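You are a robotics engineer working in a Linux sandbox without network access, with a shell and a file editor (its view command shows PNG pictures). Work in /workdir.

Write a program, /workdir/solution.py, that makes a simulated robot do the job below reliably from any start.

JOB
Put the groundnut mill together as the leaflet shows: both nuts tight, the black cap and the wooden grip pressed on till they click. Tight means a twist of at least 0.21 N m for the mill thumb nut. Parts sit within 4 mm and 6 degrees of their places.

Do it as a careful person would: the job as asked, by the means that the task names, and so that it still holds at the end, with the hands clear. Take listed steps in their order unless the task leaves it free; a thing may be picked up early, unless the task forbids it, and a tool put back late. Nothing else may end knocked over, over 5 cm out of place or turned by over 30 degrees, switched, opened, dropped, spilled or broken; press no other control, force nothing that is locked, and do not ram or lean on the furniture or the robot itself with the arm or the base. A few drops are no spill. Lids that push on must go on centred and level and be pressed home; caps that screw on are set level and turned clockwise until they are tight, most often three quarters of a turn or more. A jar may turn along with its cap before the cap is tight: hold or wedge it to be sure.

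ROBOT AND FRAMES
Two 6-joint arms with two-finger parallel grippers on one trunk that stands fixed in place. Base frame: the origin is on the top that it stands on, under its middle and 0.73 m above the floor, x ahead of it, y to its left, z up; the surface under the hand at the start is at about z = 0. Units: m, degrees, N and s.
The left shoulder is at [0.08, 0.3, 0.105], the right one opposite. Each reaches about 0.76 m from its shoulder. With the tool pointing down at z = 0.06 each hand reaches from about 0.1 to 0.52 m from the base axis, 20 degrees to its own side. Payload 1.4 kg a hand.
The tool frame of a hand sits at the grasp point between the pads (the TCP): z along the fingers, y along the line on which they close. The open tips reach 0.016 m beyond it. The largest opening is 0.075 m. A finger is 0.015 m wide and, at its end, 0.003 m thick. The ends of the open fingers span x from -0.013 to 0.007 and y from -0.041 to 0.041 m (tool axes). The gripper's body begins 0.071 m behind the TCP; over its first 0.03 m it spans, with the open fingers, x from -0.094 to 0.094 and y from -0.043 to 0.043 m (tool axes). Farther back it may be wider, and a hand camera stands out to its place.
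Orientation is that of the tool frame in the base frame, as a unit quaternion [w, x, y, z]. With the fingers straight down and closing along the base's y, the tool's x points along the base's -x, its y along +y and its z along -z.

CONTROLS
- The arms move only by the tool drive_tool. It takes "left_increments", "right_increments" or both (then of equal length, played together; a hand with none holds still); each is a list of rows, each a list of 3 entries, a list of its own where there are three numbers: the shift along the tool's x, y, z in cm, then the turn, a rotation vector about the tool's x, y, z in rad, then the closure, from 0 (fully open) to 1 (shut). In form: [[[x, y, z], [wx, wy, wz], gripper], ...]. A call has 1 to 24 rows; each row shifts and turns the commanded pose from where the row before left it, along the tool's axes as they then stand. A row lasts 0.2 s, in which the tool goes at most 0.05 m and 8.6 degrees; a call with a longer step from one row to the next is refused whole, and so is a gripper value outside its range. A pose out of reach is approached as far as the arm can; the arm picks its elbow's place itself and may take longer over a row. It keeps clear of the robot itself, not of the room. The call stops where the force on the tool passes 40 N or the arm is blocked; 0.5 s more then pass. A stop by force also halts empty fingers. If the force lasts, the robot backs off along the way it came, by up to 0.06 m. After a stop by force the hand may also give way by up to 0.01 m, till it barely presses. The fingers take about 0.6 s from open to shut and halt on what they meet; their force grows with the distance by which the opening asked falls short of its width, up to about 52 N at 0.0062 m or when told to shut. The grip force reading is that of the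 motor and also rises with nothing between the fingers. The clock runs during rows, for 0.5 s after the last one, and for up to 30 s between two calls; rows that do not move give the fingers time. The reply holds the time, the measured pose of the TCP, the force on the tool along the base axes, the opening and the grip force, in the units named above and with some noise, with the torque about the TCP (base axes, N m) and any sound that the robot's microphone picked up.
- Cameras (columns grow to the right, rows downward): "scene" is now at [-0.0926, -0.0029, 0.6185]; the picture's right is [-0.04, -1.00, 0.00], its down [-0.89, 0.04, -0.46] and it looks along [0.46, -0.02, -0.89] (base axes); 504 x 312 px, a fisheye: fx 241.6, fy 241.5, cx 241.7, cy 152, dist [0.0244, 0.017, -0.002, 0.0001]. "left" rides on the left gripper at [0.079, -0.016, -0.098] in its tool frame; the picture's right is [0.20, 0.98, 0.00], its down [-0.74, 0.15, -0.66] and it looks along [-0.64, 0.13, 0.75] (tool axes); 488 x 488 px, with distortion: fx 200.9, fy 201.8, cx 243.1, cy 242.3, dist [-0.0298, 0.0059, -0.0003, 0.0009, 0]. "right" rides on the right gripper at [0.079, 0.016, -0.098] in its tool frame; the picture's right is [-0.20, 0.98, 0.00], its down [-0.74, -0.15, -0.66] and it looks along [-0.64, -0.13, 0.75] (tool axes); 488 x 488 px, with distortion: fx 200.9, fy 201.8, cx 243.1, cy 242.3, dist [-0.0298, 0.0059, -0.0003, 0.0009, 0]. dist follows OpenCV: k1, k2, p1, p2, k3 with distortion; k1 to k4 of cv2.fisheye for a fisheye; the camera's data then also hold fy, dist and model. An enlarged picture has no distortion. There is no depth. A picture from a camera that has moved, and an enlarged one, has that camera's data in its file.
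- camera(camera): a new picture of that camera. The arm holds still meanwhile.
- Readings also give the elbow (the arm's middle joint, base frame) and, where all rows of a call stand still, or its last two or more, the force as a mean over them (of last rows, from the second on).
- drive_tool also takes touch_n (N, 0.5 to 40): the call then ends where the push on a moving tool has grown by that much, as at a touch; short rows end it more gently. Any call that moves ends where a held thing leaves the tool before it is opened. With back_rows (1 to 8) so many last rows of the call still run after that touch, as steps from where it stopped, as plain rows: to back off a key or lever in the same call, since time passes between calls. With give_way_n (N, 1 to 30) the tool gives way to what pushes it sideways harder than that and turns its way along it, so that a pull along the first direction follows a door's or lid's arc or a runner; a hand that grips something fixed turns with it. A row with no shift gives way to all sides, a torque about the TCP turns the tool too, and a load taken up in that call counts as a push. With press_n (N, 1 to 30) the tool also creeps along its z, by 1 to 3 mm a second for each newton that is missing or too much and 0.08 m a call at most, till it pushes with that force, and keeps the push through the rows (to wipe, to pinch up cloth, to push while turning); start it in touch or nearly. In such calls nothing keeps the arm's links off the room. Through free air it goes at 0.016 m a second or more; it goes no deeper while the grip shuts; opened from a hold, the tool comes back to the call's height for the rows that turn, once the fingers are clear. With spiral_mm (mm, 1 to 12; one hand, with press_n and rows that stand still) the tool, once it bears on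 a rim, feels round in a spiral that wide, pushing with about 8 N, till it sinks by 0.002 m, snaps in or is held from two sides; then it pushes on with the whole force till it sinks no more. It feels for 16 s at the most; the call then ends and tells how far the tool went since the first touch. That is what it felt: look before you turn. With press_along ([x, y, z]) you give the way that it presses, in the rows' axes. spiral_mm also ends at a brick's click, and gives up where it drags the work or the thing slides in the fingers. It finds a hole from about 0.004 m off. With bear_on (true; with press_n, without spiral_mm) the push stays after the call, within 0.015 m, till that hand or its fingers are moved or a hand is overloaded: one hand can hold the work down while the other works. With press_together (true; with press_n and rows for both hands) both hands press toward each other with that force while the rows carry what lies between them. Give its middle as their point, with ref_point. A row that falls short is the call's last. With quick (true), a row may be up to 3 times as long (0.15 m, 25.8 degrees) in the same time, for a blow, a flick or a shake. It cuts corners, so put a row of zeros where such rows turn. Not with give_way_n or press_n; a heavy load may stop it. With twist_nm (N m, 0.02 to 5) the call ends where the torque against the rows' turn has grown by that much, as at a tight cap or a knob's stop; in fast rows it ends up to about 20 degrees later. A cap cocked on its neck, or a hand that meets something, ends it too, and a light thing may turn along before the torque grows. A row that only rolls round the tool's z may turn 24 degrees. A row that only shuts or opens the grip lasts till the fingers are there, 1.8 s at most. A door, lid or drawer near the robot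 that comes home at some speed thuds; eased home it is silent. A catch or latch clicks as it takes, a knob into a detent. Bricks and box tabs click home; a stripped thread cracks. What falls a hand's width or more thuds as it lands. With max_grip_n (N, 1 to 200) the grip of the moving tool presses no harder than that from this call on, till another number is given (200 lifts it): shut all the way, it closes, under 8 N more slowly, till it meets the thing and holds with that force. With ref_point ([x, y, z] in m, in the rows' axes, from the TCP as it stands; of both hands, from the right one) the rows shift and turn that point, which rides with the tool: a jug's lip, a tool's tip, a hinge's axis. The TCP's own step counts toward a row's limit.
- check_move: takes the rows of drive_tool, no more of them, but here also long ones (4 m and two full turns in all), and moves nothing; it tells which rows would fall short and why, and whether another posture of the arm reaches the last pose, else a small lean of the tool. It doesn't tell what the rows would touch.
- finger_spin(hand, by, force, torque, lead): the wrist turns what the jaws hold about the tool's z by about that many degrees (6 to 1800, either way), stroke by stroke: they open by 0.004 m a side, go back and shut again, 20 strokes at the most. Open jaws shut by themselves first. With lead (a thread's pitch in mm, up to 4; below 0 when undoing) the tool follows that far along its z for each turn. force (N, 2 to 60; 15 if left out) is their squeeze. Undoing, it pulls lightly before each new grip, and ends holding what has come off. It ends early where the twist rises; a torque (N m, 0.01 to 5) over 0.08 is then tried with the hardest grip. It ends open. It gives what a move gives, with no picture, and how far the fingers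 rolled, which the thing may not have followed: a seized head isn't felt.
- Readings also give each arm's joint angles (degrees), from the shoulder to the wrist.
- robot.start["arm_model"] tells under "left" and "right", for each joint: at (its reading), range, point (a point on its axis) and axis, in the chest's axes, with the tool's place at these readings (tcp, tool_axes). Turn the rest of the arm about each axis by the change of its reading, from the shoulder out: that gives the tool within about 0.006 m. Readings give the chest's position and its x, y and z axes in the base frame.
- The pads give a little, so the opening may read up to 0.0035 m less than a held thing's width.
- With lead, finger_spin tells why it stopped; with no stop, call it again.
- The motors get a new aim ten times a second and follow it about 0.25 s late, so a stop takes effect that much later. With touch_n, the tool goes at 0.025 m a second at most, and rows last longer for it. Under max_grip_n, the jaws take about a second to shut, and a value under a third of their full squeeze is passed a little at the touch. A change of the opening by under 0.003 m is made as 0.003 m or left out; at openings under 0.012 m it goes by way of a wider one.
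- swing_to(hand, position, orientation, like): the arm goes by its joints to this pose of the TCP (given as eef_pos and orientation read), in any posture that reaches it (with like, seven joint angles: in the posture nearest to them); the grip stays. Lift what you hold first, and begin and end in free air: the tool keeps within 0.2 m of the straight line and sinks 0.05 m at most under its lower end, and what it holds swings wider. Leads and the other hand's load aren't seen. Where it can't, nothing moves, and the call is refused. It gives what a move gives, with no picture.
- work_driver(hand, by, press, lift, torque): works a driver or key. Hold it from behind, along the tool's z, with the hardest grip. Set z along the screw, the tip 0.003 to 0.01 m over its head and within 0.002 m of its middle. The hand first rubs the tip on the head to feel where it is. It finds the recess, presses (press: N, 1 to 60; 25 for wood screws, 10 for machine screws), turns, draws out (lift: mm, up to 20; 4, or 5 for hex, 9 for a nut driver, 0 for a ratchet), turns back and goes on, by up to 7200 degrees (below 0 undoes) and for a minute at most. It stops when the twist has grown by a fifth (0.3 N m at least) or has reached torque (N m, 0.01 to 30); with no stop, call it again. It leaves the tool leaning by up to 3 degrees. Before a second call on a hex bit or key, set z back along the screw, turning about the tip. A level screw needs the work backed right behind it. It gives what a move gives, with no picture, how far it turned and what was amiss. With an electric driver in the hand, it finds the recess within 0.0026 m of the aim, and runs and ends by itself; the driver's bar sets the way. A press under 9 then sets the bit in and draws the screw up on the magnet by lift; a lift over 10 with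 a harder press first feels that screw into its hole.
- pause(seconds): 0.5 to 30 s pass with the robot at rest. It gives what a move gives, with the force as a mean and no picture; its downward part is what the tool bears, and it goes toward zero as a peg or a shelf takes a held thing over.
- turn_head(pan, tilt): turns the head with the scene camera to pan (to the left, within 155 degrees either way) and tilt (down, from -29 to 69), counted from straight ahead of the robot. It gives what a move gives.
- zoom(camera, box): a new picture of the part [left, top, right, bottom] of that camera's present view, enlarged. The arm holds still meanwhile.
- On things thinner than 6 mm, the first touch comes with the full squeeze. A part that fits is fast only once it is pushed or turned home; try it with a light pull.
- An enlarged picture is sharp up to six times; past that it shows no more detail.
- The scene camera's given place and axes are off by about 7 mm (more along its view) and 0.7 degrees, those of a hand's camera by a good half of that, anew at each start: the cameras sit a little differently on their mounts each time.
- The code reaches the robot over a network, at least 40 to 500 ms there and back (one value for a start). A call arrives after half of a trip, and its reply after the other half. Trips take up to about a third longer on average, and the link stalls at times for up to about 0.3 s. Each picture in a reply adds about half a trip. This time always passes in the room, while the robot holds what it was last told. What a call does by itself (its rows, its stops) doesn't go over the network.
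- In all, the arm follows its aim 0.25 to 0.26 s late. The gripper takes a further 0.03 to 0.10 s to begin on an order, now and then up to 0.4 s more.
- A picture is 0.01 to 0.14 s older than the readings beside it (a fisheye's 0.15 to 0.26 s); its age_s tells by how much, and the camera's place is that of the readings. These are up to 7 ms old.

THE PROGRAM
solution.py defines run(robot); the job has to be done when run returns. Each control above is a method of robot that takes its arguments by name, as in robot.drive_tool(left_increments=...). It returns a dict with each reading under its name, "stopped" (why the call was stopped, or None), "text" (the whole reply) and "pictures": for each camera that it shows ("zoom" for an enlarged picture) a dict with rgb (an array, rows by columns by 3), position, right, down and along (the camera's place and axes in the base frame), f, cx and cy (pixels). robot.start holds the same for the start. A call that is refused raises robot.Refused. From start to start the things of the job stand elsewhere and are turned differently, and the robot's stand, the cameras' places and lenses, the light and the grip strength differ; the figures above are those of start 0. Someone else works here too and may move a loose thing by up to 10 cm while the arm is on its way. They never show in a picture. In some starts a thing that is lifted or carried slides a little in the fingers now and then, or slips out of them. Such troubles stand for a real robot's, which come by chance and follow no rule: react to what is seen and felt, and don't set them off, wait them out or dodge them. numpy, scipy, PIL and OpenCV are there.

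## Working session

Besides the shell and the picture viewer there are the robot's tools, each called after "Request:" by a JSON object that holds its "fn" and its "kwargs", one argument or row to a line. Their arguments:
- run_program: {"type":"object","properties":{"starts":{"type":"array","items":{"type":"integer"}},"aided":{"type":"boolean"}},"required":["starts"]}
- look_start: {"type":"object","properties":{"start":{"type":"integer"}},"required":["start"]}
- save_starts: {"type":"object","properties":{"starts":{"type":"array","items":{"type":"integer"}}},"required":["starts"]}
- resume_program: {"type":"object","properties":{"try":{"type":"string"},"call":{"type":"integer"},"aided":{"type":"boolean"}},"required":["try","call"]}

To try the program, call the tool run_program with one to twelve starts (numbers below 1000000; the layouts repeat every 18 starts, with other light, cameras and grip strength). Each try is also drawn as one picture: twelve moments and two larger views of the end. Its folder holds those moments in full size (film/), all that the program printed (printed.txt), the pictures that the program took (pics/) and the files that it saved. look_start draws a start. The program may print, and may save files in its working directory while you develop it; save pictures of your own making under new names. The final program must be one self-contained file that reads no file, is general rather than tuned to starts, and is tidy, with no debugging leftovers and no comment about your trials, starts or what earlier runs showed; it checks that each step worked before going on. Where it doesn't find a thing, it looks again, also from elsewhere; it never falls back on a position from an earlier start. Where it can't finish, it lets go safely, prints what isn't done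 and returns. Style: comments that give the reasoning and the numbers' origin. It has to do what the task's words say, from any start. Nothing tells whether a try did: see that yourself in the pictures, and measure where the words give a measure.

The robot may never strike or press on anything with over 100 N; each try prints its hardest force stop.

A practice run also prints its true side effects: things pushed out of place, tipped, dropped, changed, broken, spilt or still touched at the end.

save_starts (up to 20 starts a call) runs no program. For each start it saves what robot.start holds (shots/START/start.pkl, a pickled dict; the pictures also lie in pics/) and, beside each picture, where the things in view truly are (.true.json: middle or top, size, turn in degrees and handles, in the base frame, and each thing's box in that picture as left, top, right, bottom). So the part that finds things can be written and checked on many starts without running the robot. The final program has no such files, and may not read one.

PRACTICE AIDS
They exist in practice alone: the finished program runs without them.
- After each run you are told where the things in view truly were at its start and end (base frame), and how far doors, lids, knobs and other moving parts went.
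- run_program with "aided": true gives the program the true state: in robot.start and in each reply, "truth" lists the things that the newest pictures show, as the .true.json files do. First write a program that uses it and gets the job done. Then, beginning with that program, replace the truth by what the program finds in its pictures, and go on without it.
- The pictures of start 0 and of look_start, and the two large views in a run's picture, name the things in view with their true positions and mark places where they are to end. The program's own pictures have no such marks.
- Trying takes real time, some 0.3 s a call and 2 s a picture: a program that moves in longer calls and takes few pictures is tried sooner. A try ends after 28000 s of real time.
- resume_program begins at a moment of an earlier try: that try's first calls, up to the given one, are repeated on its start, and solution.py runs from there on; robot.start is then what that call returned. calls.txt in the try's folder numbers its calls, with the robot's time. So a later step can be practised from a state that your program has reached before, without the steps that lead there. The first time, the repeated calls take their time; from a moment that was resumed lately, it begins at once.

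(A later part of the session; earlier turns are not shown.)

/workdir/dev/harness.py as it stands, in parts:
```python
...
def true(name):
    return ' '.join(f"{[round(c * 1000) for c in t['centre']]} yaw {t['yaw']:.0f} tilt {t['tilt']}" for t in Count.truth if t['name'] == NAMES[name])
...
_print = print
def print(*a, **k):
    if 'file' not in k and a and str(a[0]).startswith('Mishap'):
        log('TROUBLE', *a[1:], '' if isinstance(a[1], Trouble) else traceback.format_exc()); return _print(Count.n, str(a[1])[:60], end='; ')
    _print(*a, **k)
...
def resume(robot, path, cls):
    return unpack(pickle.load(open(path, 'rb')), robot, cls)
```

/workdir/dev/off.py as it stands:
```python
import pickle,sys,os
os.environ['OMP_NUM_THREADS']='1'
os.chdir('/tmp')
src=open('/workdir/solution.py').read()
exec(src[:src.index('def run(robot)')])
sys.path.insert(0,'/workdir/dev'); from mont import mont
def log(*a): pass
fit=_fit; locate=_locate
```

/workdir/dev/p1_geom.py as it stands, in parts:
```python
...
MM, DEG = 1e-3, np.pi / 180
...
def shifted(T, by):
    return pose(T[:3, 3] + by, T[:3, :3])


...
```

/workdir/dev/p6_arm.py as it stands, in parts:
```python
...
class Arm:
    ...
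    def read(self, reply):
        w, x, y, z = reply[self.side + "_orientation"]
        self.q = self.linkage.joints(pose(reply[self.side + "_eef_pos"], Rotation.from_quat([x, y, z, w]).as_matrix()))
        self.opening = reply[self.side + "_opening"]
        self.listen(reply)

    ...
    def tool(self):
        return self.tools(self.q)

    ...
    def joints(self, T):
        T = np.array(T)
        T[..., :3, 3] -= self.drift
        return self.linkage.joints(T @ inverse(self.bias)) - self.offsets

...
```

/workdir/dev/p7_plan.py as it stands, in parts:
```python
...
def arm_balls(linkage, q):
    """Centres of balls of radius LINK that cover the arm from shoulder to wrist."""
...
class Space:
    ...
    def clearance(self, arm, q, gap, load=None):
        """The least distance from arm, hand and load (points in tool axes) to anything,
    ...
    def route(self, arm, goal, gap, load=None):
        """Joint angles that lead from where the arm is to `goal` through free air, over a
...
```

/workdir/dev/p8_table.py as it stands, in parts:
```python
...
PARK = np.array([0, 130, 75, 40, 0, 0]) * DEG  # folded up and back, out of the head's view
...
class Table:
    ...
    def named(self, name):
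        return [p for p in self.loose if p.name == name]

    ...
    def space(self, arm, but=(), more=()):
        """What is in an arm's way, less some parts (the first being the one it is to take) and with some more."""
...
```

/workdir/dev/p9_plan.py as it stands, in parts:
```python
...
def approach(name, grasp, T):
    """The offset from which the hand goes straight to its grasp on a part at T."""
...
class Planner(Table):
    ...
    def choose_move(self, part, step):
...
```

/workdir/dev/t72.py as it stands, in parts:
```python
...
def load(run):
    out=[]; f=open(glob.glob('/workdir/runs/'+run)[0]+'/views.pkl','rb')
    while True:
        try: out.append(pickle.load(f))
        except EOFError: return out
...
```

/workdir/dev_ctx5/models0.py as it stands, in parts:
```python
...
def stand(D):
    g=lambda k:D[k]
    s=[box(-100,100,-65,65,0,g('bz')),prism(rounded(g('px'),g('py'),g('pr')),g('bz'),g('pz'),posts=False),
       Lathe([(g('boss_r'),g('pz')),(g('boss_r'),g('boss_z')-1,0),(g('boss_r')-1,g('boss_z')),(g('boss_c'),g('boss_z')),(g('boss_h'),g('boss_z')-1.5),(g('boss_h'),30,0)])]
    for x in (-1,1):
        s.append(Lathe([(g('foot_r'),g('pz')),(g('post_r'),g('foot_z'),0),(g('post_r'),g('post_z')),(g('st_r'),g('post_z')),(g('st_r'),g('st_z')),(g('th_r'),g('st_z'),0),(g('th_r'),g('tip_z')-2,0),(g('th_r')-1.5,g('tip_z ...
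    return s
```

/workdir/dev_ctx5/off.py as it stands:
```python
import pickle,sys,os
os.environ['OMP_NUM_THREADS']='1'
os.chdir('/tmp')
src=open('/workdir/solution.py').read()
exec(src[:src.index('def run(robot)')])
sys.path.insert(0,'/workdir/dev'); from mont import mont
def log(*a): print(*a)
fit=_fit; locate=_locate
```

View /tmp/m.png

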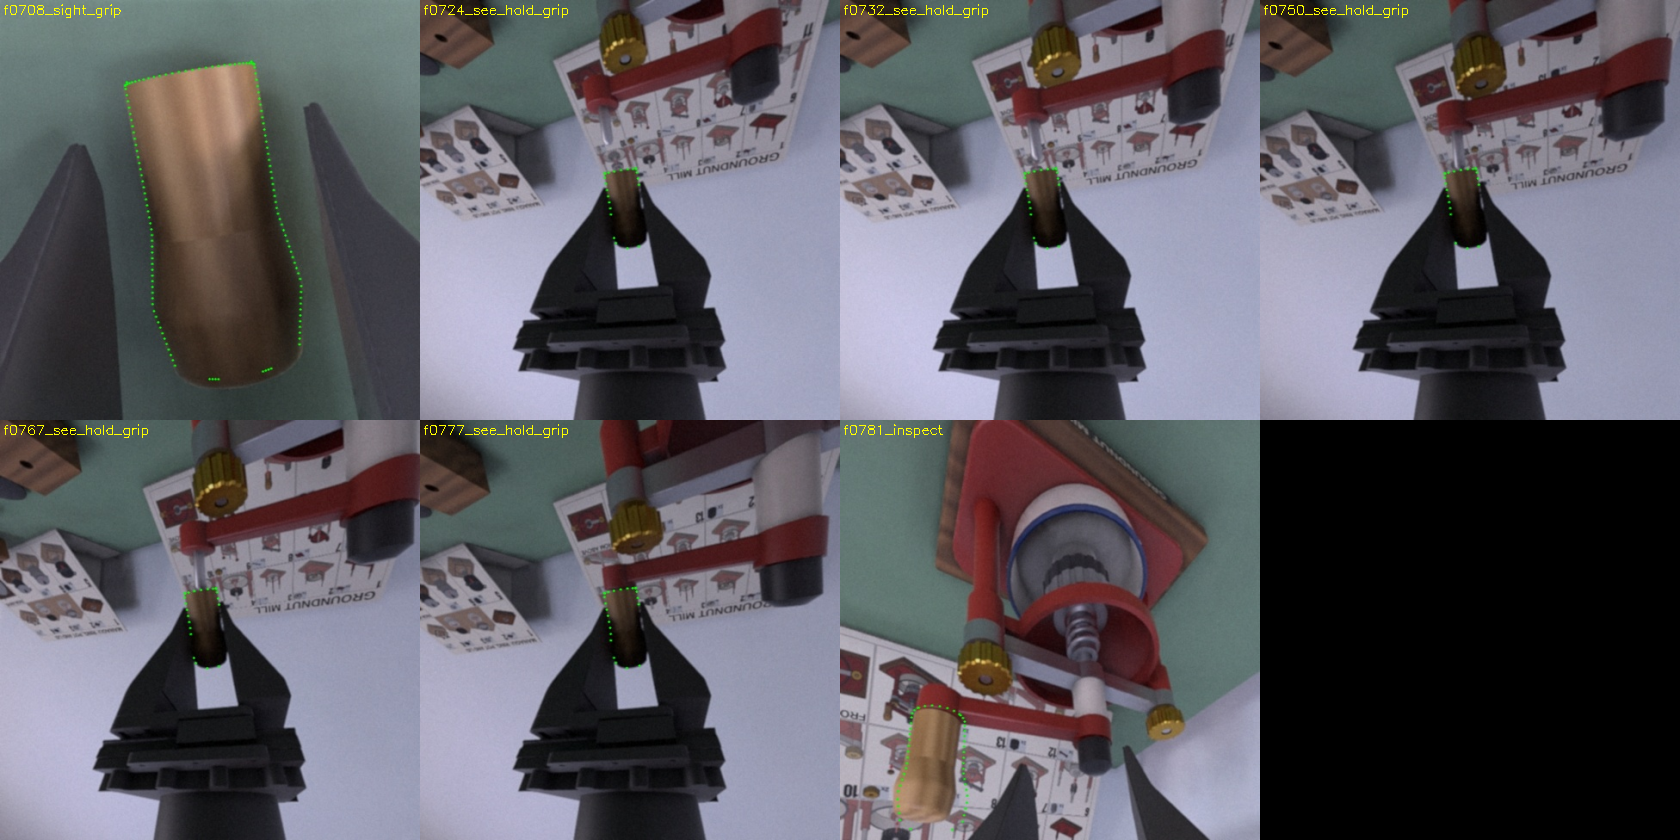

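```bash
cd /workdir/dev; grep "heard" ../runs/038_start29/log.txt | sed 's/  */ /g' | cut -c1-200; W=200 ./lg 038_start29 773 777 'get_bearings|   sag|learn|see_lean|PEG|travel|see_handle|reconsider'; W=200 ./lg 038_start29 708 750 'get_bearings|   sag|learn|see_lean|PEG|travel|see_handle|reconsider|drive|see_peg'; grep -c "pop" ../runs/03[368]*/log.txt | tr '\n' ' '; for r in ../runs/03[68]*; do echo ${r: -7} $(grep "OBS grip" $r/log.txt | wc -l) $(grep "RISE grip" $r/log.txt | head -1| cut -d']' -f2-); done
```

```text
[623] drive r 3 [400.1 28.1 217.9] F [-5 -3 28] M [-0.12 0.05 -0.12] o 20.9 g 58 heard: snap
[740] drive r 4 [404.2 -66. 252.6] F [1 1 4] M [-0.07 0.1 0.12] o 26.0 g 57 heard: pop
[786] drive r 24 {'touch_n': 10} [434.3 -65.7 220.5] F [-1 -2 -2] M [ 0.07 -0.08 0.01] o 41.8 g 0 24 (right hand): the force on the tool changed by as much as was asked heard: pop 
[840] drive r 1 [388.4 -85.9 231.9] F [-1 -3 1] M [-0.13 -0.01 0.08] o 70.2 g 58 heard: snap
[939] drive l 3 [398. 14.2 222.4] F [ 0 1 28] M [ 0.2 0.29 -0.01] o 20.9 g 58 heard: snap
[773] see_hold grip sup 0.51 d [-0.15 -0.26 0.45] r [ 0.15 0.57 -0.24]
[773] see_peg crank sup 0.62 d [-0.67 0.07 -1.03] r [ 0.99 -1.19 8.98]
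[773] see_peg crank sup 0.46 d [-1.2 -0.74 -0.7 ] r [-1.17 -1.2 2.61]
[773] OBS grip [ -4.37 -92.15 227.92] lean [1.17 1.8 ] yaw -11.1 TRUE [421, -76, 249] yaw -167 tilt 3
[774] drive r 4 [410.8 -64. 247.4] F [0 0 2] M [-0.04 -0.02 -0.01] o 26.0 g 58 
[775] see_hold grip sup 0.49 d [-0.1 -0.32 0.43] r [ 0.05 0.57 -0.09]
[775] see_peg crank sup 0.62 d [-0.64 0.04 -0.98] r [ 0.94 -1.11 9.3 ]
[775] see_peg crank sup 0.49 d [-0.91 -0.49 -0.73] r [-1.17 -1.24 2.58]
[775] OBS grip [ -5.25 -92.47 223.05] lean [1.69 2.22] yaw -11.4 TRUE [421, -75, 244] yaw -167 tilt 3
[776] drive r 5 {'touch_n': 12} [415.4 -63.8 232.4] F [3 5 4] M [-0.06 0.05 -0.05] o 26.0 g 58 
[777] see_hold grip sup 0.50 d [ 0.13 -0.24 0.52] r [ 0.4 0.29 -0.61]
[777] OBS grip [ 14.98 -92.03 199.83] lean [-0.57 -0.35] yaw -9.0 TRUE [425, -74, 228] yaw -165 tilt 3
[777] LOWERED True -6.7
[708] sight grip sup 0.57 d [-0.49 0.92 -4.74] r [-0.03 -0.12 -0.29]
[721] see_hold grip sup 0.73 d [ 0.93 0.42 -2.51] r [-0.49 -1.32 0.77]
[724] see_hold grip sup 0.62 d [-0.38 -0.26 0.59] r [ 0.25 0.64 -0.39]
[724] OBS grip [ -4.68 -87.17 248.06] lean [ 0.49 -0.94] yaw -11.7 TRUE [406, -71, 276] yaw -166 tilt 2
[732] see_hold grip sup 0.60 d [-0.32 -0.2 0.53] r [ 0.17 0.56 -0.27]
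[732] OBS grip [ -2.71 -92.55 239.63] lean [-0.42 -1.02] yaw -8.3 TRUE [411, -77, 263] yaw -165 tilt 2
[736] see_hold grip sup 0.56 d [-0.1 -0.17 0.46] r [ 0.01 0.6 -0.03]
[736] OBS grip [ 0.66 -94.58 235.9 ] lean [-0.7 -0.26] yaw -10.2 TRUE [414, -79, 259] yaw -167 tilt 1
[739] see_hold grip sup 0.60 d [-0.1 -0.11 0.47] r [-0. 0.5 -0. ]
[739] OBS grip [ -0.42 -94.2 233.74] lean [-0.66 0.17] yaw -10.6 TRUE [413, -78, 257] yaw -167 tilt 1
[742] see_hold grip sup 0.59 d [-0.21 -0.04 0.44] r [-0.05 0.73 0.07]
[742] OBS grip [ -1.33 -92.02 231.85] lean [1.18 4.27] yaw -15.5 TRUE [416, -78, 251] yaw -168 tilt 1
[744] see_hold grip sup 0.61 d [-0.23 -0.25 0.48] r [ 0.09 0.46 -0.14]
[744] OBS grip [ -1.88 -95.04 233.22] lean [-0.04 2.55] yaw -13.2 TRUE [415, -79, 254] yaw -168 tilt 1
[748] see_hold grip sup 0.61 d [-0.36 -0.27 0.47] r [ 0.05 0.53 -0.08]
[748] OBS grip [ -0.43 -93.24 234.74] lean [ 0.01 -0.75] yaw -10.0 TRUE [416, -79, 256] yaw -165 tilt 3
[750] see_hold grip sup 0.56 d [-0.27 -0.3 0.52] r [ 0.2 0.63 -0.32]
[750] OBS grip [ 0.04 -94.45 230.92] lean [-0.2 0.17] yaw -10.6 TRUE [419, -79, 251] yaw -166 tilt 2
../runs/033_start10/log.txt:0 ../runs/033_start14/log.txt:0 ../runs/033_start15/log.txt:0 ../runs/033_start16/log.txt:0 ../runs/033_start2/log.txt:0 ../runs/033_start3/log.txt:0 ../runs/033_start4/log.txt:0 ../runs/033_start8/log.txt:0 ../runs/036_start10/log.txt:0 ../runs/036_start14/log.txt:0 ../runs/036_start15/log.txt:1 ../runs/036_start16/log.txt:0 ../runs/036_start2/log.txt:0 ../runs/036_start3/log.txt:0 ../runs/036_start4/log.txt:0 ../runs/036_start8/log.txt:0 ../runs/038_start18/log.txt:0 ../runs/038_start19/log.txt:0 ../runs/038_start24/log.txt:0 ../runs/038_start25/log.txt:0 ../runs/038_start27/log.txt:0 ../runs/038_start29/log.txt:2 ../runs/038_start30/log.txt:0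 ../runs/038_start31/log.txt:1 ../runs/038_start32/log.txt:0 ../runs/038_start35/log.txt:0 start10 0
start14 8 RISE grip -2.3 sup 0.43 TRUE [404, 174, 230] yaw 153 tilt 3
start15 7 RISE grip 0.0 sup 0.39 TRUE [413, -25, 230] yaw 172 tilt 3
start16 5 RISE grip -1.4 sup 0.46 TRUE [410, 175, 230] yaw -179 tilt 3
_start2 21 RISE grip 3.6 sup 0.31 TRUE [420, -24, 230] yaw -167 tilt 3
_start3 0
_start4 0
_start8 5 RISE grip -3.8 sup 0.70 TRUE [404, -25, 231] yaw -82 tilt 3
start18 6 RISE grip -1.9 sup 0.60 TRUE [355, -74, 231] yaw 138 tilt 3
start19 20 RISE grip -0.8 sup 0.30 TRUE [357, -75, 231] yaw -168 tilt 3
start24 5 RISE grip -1.0 sup 0.21 TRUE [409, -24, 231] yaw -180 tilt 2
start25 0
start27 10 RISE grip 0.8 sup 0.14 TRUE [368, -74, 230] yaw -176 tilt 3
start29 19 RISE grip 4.9 sup 0.30 TRUE [425, -75, 227] yaw -165 tilt 5
start30 5 RISE grip -0.6 sup 0.29 TRUE [404, -21, 230] yaw -137 tilt 3
start31 5 RISE grip -0.9 sup 0.27 TRUE [410, 25, 230] yaw 161 tilt 3
start32 0
start35 0
```

```bash
cd /workdir/dev; W=170 ./lg 038_start29 912 942 'get_bearings|   sag|learn|see_lean|PEG|travel|see_hold|see_handle|reconsider|sight' | cut -c1-150 | tail -24; echo; for r in ../runs/03[68]*; do echo ${r: -7} $(grep -E "heard|passed its limit" $r/log.txt | sed -E 's/^\[([0-9]+)\].* F \[([^]]*)\].*(heard: [a-z ,]*|limit at [0-9]+).*/\1 (\2) \3;/' | head -8| tr -s ' '); done; python - <<'EOF'
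import pickle,glob,json
t=json.load(open(glob.glob('/workdir/shots/0/pics/*scene*.true.json')[0]))
for x in (t['things'] if isinstance(t,dict) else t): print(x['name'],x['size'],end='; ')
EOF
```

```text
[919] drive r 1 [385.2 -86.7 230.9] F [-1 1 2] M [ 0.03 0.07 -0.08] o 75.0 g 0 
[920] drive r 7 [ 377.3 -126.1 224.1] F [ 5 0 -2] M [ 0.03 0.04 -0.06] o 75.0 g 0 
[920] === TAKE cap left merit 0.58 at [406.46 6.09 214.5 ] head -51 tilt 39 -> head -51 tilt 39 pt [ 0. 0. 11.] twist 0 skew 0 SEAT
[921] drive r 24 [ 295.7 -298.9 538.7] F [ 1 -3 -4] M [-0.07 -0.12 0.04] o 75.0 g 0 
[922] drive r 1 [ 295.6 -299.4 538.3] F [ 1 -2 -4] M [-0.06 -0.11 0.05] o 75.0 g 0 
[923] drive l 19 [394.5 4.5 287.8] F [0 0 0] M [-0.09 -0.03 0.08] o 39.6 g 0 
[925] drive l 4 [399.5 8. 260.8] F [ 4 -6 6] M [ 0.14 0.01 -0.01] o 39.6 g 0 
[927] drive l 4 {'touch_n': 25} [402. 10.7 238.9] F [ 6 -5 4] M [0.05 0.06 0.05] o 39.6 g 0 
[929] drive l 2 [400.6 11.4 238.4] F [ 6 -5 4] M [0.1 0.08 0.1 ] o 39.6 g 0 
[930] drive l 1 [400.5 10.7 238.6] F [0 0 0] M [0. 0. 0.11] o 20.9 g 58 
[931] OBS cap [ 0.73 -2.53 206.5 ] lean [ 0.94 -1.23] yaw -50.4 TRUE [406, 17, 217] yaw -25 tilt 1
[932] drive l 2 {'touch_n': 12} [399.3 13.4 239.2] F [ 4 -5 4] M [0.05 0.05 0.08] o 20.9 g 58 
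[933] OBS cap [ -0.54 -0.87 206.93] lean [0.16 0.04] yaw -50.6 TRUE [405, 19, 217] yaw -25 tilt 1
[933] LOWERED True 0.4
[934] drive l 3 [399. 13.8 237.1] F [-4 1 1] M [-0.02 -0.05 0.09] o 20.9 g 58 
[935] drive l 3 [398.9 13.5 235.6] F [-3 2 6] M [0.03 0.07 0.03] o 20.9 g 58 
[936] drive l 3 [398.2 13.2 233.2] F [-3 3 13] M [0.09 0.15 0.07] o 20.9 g 58 
[937] drive l 3 [398.3 14. 229.6] F [-2 1 20] M [0.13 0.18 0.05] o 20.9 g 58 
[938] drive l 3 [399.2 13.5 224.6] F [-3 2 20] M [-0.01 0.02 0.04] o 20.9 g 58 
[939] drive l 3 [398. 14.2 222.4] F [ 0 1 28] M [ 0.2 0.29 -0.01] o 20.9 g 58 heard: snap
[940] drive l 5 [399.4 13.4 238.8] F [-3 2 -2] M [-0.01 -0.06 0. ] o 20.9 g 58 
[941] drive l 1 [398.9 13.5 239.8] F [ 5 -3 3] M [0.05 0.06 0. ] o 39.8 g 0 
[942] drive l 4 [397.6 16. 259.9] F [-5 4 -6] M [-0.07 -0.06 0.02] o 39.8 g 0 
[942] TROUBLE the grip does not click 

start10
start14 872 (-6 1 29) heard: snap; 1047 ( 0 -1 3) heard: snap;
start15 644 ( 0 0 27) heard: snap; 777 (-2 -1 1) heard: snap, pop; 781 ( 4 2 -2) heard: snap; 810 (-6 4 11) limit at 40; 815 (-8 4 9) limit at 41; 819 (-6 5 11) limit at 42; 844 (-6 3 13) limit at 40; 850 (-6 4 14) limit at 45;
start16 676 (-2 0 27) heard: snap; 790 (-2 -4 1) heard: snap;
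_start2 752 (-1 0 23) heard: snap; 966 (-4 -2 1) heard: snap;
_start3
_start4
_start8 693 ( 1 0 27) heard: snap; 836 (-4 -3 1) heard: snap;
start18 604 (-1 -1 19) heard: snap hardest press of base, trunk or arm so far; 713 ( 0 -3 -2) heard: snap hardest press of base, trunk or arm so far;
start19 585 (-2 2 18) heard: snap; 739 (-1 -2 0) heard: snap;
start24 617 (-1 1 28) heard: snap; 709 (-2 0 1) heard: snap;
start25
start27 669 (-1 -1 22) heard: snap; 760 (-3 -2 1) heard: snap;
start29 623 (-5 -3 28) heard: snap; 740 (1 1 4) heard: pop; 786 (-1 -2 -2) heard: pop ; 840 (-1 -3 1) heard: snap; 867 (-5 4 15) limit at 41; 872 (-3 3 15) limit at 45; 876 (-4 5 14) limit at 43; 939 ( 0 1 28) heard: snap;
start30 927 (-6 -6 21) heard: snap; 1027 ( 0 -3 0) heard: snap;
start31 615 (-3 1 20) heard: snap; 725 (-4 -2 2) heard: snap; 728 ( 7 4 -1) heard: pop; 729 (2 1 1) heard: snap;
start32
start35
paste bowl [0.112, 0.109, 0.034]; mill spindle [0.01, 0.01, 0.187]; lower burr [0.056, 0.056, 0.015]; upper burr [0.056, 0.056, 0.021]; feed worm [0.025, 0.025, 0.034]; mill hopper [0.166, 0.106, 0.052]; bridge bar [0.168, 0.024, 0.014]; spacer collar [0.022, 0.022, 0.03]; mill crank [0.118, 0.024, 0.041]; mill thumb nut [0.03, 0.03, 0.019]; mill thumb nut [0.03, 0.03, 0.019]; spindle cap [0.022, 0.022, 0.02]; crank grip [0.029, 0.029, 0.056]; little burner cap [0.056, 0.056, 0.015]; spindle holder [0.08, 0.07, 0.045]; burner crown [0.058, 0.058, 0.021]; 
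```

```bash
cd /workdir/dev; for r in 18 29; do grep -n -m2 -E "stopped on its way" ../runs/038_start$r/log.txt | cut -c1-330; done; grep -h -m1 -o "hardest press.*" ../runs/038_start*/log.txt | cut -c1-200;  W=230 ./lg 038_start18 232 243 'get_bearings|   sag|learn|see_lean|PEG|see_hold' ; W=230 ./lg 038_start29 166 173 'get_bearings|   sag|learn|see_lean|PEG|see_hold'; W=200 ./lg 038_start18 152 160 'get_bearings|   sag|learn|see_lean|PEG|see_hold|TRUTH'; grep -m1 -n "hardest press" ../runs/038_start18/log.txt | cut -c1-250
```

```text
643:[242] TROUBLE the left arm was stopped on its way: stopped in row 16 (left hand): the arm was blocked (upper arm on something outside) 
445:[172] TROUBLE the left arm was stopped on its way: stopped in row 6 (left hand): the held thing left the tool 
hardest press of base, trunk or arm so far: 49 N 
[232] drive r 2 [311.8 69.1 173.3] F [-1 -1 0] M [0.09 0.15 0.2 ] o 5.5 g 52 
[233] OBS hopper [ -1.57 0.59 122.05] lean [ 0.93 -0.13] yaw 90.0 TRUE [355, 21, 148] yaw 89 tilt 1
[234] drive r 7 {'touch_n': 16} [312.5 67.8 145.2] F [2 6 2] M [0.12 0.07 0.22] o 5.5 g 53 
[235] OBS hopper [-0.83 -0.24 94.47] lean [0.56 0.16] yaw 89.5 TRUE [355, 20, 120] yaw 89 tilt 0
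[235] LOWERED True -1.5
[236] drive r 1 [316.2 68.4 147.6] F [2 8 2] M [-0.04 0.11 0.09] o 33.4 g 0 
[237] drive r 15 [316.3 67.9 281.2] F [-3 -8 -8] M [0.06 0.02 0.07] o 33.4 g 0 
[238] drive r 9 [300.8 -19.4 268.5] F [3 4 5] M [-0.15 0.07 -0.09] o 33.4 g 0 
[239] drive r 1 [301. -19.5 268.5] F [3 5 6] M [-0.09 0.05 -0.07] o 39.5 g 0 
[239] travel right q [49. 85. 56. 83. -0. 6.] t 2.4
[240] RISE hopper -0.2 sup 0.81 TRUE [355, 20, 120] yaw 89 tilt 0
[240] #### saved 6 cpu 83
[240] === TAKE bridge left merit 0.38 at [140.53 76.53 6.99] head -14 tilt 28 -> head -66 tilt 28 pt [0. 0. 8.] twist 15 skew 0 SEAT
[241] drive r 21 [ 296.4 -294.1 536.6] F [ 0 0 -2] M [0. 0.13 0.03] o 39.5 g 0 
[241] travel right q [ 3. 130. 74. 40. -2. -2.] t 3.8
[242] drive l 24 [310.8 129.3 313.5] F [8 4 2] M [-0.02 0.03 0.02] o 42.0 g 0 16 (left hand): the arm was blocked (upper arm on something outside) the left upper arm leant on something, up to 49 N hardest press of base, trunk or a
[242] TROUBLE the left arm was stopped on its way: stopped in row 16 (left hand): the arm was blocked (upper arm on something outside) 
[242] === TAKE bridge right merit 1.01 at [140.53 76.53 6.99] head 118 tilt 22 -> head 36 tilt 22 pt [0. 0. 8.] twist 0 skew 0 [200. -10.]
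[243] drive l 14 [297.5 300. 533.9] F [ 0 -2 3] M [-0.09 0.1 0.05] o 42.0 g 0 the left upper arm leant on something, up to 34 N hardest press of base, trunk or arm so far: 49 N
[243] travel left q [ 1. 130. 75. 40. -1. 0.] t 3.2
[166] drive l 2 [ 288.5 -120. 35.9] F [-4 6 0] M [ 0.11 -0.02 0. ] o 42.5 g 0 
[167] drive l 2 [ 290.5 -119.2 36. ] F [-2 4 0] M [ 0.03 0.12 -0.02] o 42.5 g 0 
[168] drive l 2 [ 290.5 -119.2 36.1] F [ 2 -3 1] M [ 0.04 0.11 -0.02] o 42.5 g 0 
[169] drive l 1 [ 290. -119.2 35.6] F [ 2 -5 3] M [ 0.13 0.18 -0.01] o 23.5 g 58 
[170] drive l 7 [ 288.5 -116.6 91.2] F [-1 0 -4] M [-0.11 0. -0.02] o 23.5 g 58 
[172] drive l 20 [ 295.9 -114.9 127.7] F [-1 0 1] M [0.04 0.02 0.02] o 0.0 g 40 6 (left hand): the held thing left the tool 
[172] TROUBLE the left arm was stopped on its way: stopped in row 6 (left hand): the held thing left the tool 
[173] drive l 1 [ 295.8 -115.1 127.5] F [-1 0 0] M [0. 0. 0.] o 12.1 g 0 
[152] RISE upper burr 0.7 sup 0.70 TRUE [356, 19, 88] yaw -19 tilt 0
[152] #### saved 4 cpu 51
[152] === TAKE worm right merit 0.52 at [ 394.52 -278.92 16.99] head 60 tilt 34 -> head 60 tilt 34 pt [ 0. 0. 22.] twist 0 skew 0 SEAT
[153] drive l 21 [297.1 296.9 535.4] F [-1 1 -3] M [-0.07 0.13 -0.06] o 73.9 g 0 
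[153] travel left q [ -1. 130. 75. 40. 1. 1.] t 3.4
[154] drive r 23 [ 387.1 -263.6 89.7] F [-1 0 1] M [-0.02 -0.06 -0.05] o 40.1 g 0 
[155] drive r 1 [ 385.8 -264.1 88.9] F [-4 1 -2] M [-0.04 -0.04 -0.03] o 42.9 g 0 
[155] travel right q [ -3. 90. 101. 59. 31. -56.] t 4.4
[156] sight worm sup 0.19 d [ 9.78 13.34 13.93] r [ 0.02 -0.06 0. ]
[156] sight worm sup 0.17 d [12.96 17.4 12.5 ] r [-0.05 -0.13 -0. ]
[156] sight worm sup 0.19 d [12.55 17.06 11.16] r [ 0.02 -0.04 0. ]
[156] TROUBLE the worm is not where it was 
[157] drive r 24 [ 297.2 -303.2 535.8] F [ 0 -3 3] M [-0.11 0.08 0.03] o 42.9 g 0 
[157] travel right q [ -1. 130. 75. 39. 1. 0.] t 3.8
641:[242]    drive l 24  [310.8 129.3 313.5] F [8 4 2] M [-0.02  0.03  0.02] o 42.0 g 0 16 (left hand): the arm was blocked (upper arm on something outside) the left upper arm leant on something, up to 49 N hardest press of base, trunk or arm so far:
```

```bash
cd /workdir/dev; W=330 ./lg 038_start18 241 243 'get_bearings|learn|see_lean|PEG|see_hold|drive' ; sed -n '240,244p' ../runs/038_start18/calls.txt | cut -c1-300; cat > t74.py <<'EOF'
exec(open('/workdir/dev/off.py').read())
J=resume(None,'/workdir/runs/038_start18/state_6.pkl',Assembler)
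_print('edge',J.left_edge,J.stand[:3,3]); a=J.arms[0]; _print(a.drift,a.offsets/DEG)
J.arms[1].q=PARK.copy()
p=J.named('bridge')[0]; m=J.choose_move(p,6)
goal=a.joints(shifted(m.source@m.grasp.start,1.3*approach(p.name,m.grasp,m.source)))
sp=J.space(a); nodes=sp.route(a,goal,0.04); _print(nodes/DEG)
for q in np.linspace(nodes[0],nodes[1],12):
    b=arm_balls(a.linkage,q+a.offsets)+a.drift
    _print(q/DEG,sp.clearance(a,q[None],0.04)*1000,b[4]*1000,a.linkage.tool(q)[:3,3]*1000)
EOF
python t74.py; ls ../runs/038_start18/film | head -20
```

```text
[241] sag [-3.5 1.04 1.67 -2.07 3.05 1.35] q [ 3.42 129.98 74.43 40.17 -2.37 -1.76]
[241] sag [-0.4 1. 1. -2. 1.2 1.2] q [ 3.42 129.98 74.43 40.17 -2.37 -1.76]
[241] travel right q [ 3. 130. 74. 40. -2. -2.] t 3.8
[242] sag [0. 0. 0. 0. 0. 0.] q [-36.61 120.27 90.59 56.99 11.88 -30.44]
[242] TROUBLE the left arm was stopped on its way: stopped in row 16 (left hand): the arm was blocked (upper arm on something outside) 
[242] === TAKE bridge right merit 1.01 at [140.53 76.53 6.99] head 118 tilt 22 -> head 36 tilt 22 pt [0. 0. 8.] twist 0 skew 0 [200. -10.]
[243] sag [-0.47 -0.06 -0.15 -0.75 0.17 0.63] q [ 0.52 130.16 75.05 40. -0.77 0.07]
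[243] sag [-0.4 -0.06 -0.15 -0.75 0.17 0.63] q [ 0.52 130.16 75.05 40. -0.77 0.07]
[243] travel left q [ 1. 130. 75. 40. -1. 0.] t 3.2
240 417.5 s zoom
241 424.0 s drive_tool
242 428.1 s drive_tool
243 432.8 s drive_tool
244 438.4 s drive_tool
edge 0.682000000000001 [0.37 0.01 0.  ]
[ 0.01 -0.01  0.  ] [-0.13 -0.25  0.07 -0.51 -1.19  0.74]
[[ -1.28 130.05  74.74  40.04   0.51   0.89]
 [-82.71 108.01 110.01  77.66  27.28 -67.27]
 [-82.71 106.27 120.31  65.63  27.28 -67.27]]
[ -1.28 130.05  74.74  40.04   0.51   0.89] [40.] [-77.38 293.41 309.47] [297.1 296.9 535.4]
[ -8.68 128.05  77.95  43.46   2.94  -5.3 ] [40.] [-68.56 311.47 315.25] [320.55 264.79 490.75]
[-16.09 126.04  81.15  46.88   5.38 -11.5 ] [40.] [-57.5  327.28 320.78] [333.03 228.47 445.11]
[-23.49 124.04  84.36  50.3    7.81 -17.7 ] [40.] [-44.64 340.56 326.05] [334.43 191.03 399.35]
[-30.89 122.04  87.57  53.72  10.24 -23.89] [40.] [-30.47 351.12 331.05] [325.43 155.34 354.24]
[-38.3  120.03  90.77  57.14  12.68 -30.09] [40.] [-15.5  358.82 335.78] [307.37 123.91 310.51]
[-45.7  118.03  93.98  60.56  15.11 -36.28] [40.] [ -0.23 363.67 340.22] [282.1   98.7  268.79]
[-53.1  116.03  97.19  63.98  17.54 -42.48] [40.] [ 14.82 365.7  344.38] [251.83  81.05 229.65]
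[-60.5  114.02 100.39  67.4   19.98 -48.68] [39.12] [ 29.19 365.08 348.25] [218.95  71.65 193.59]
[-67.91 112.02 103.6   70.82  22.41 -54.87] [28.23] [ 42.43 362.02 351.83] [185.84  70.52 161.03]
[-75.31 110.01 106.8   74.24  24.84 -61.07] [22.88] [ 54.16 356.81 355.1 ] [154.73  77.03 132.33]
[-82.71 108.01 110.01  77.66  27.28 -67.27] [24.8] [ 64.03 349.83 358.07] [127.49  90.03 107.78]
00_0s.png
01_50s.png
02_109s.png
03_162s.png
04_229s.png
05_337s.png
06_522s.png
07_721s.png
08_899s.png
09_1060s.png
10_1312s.png
11_1529s.png
```

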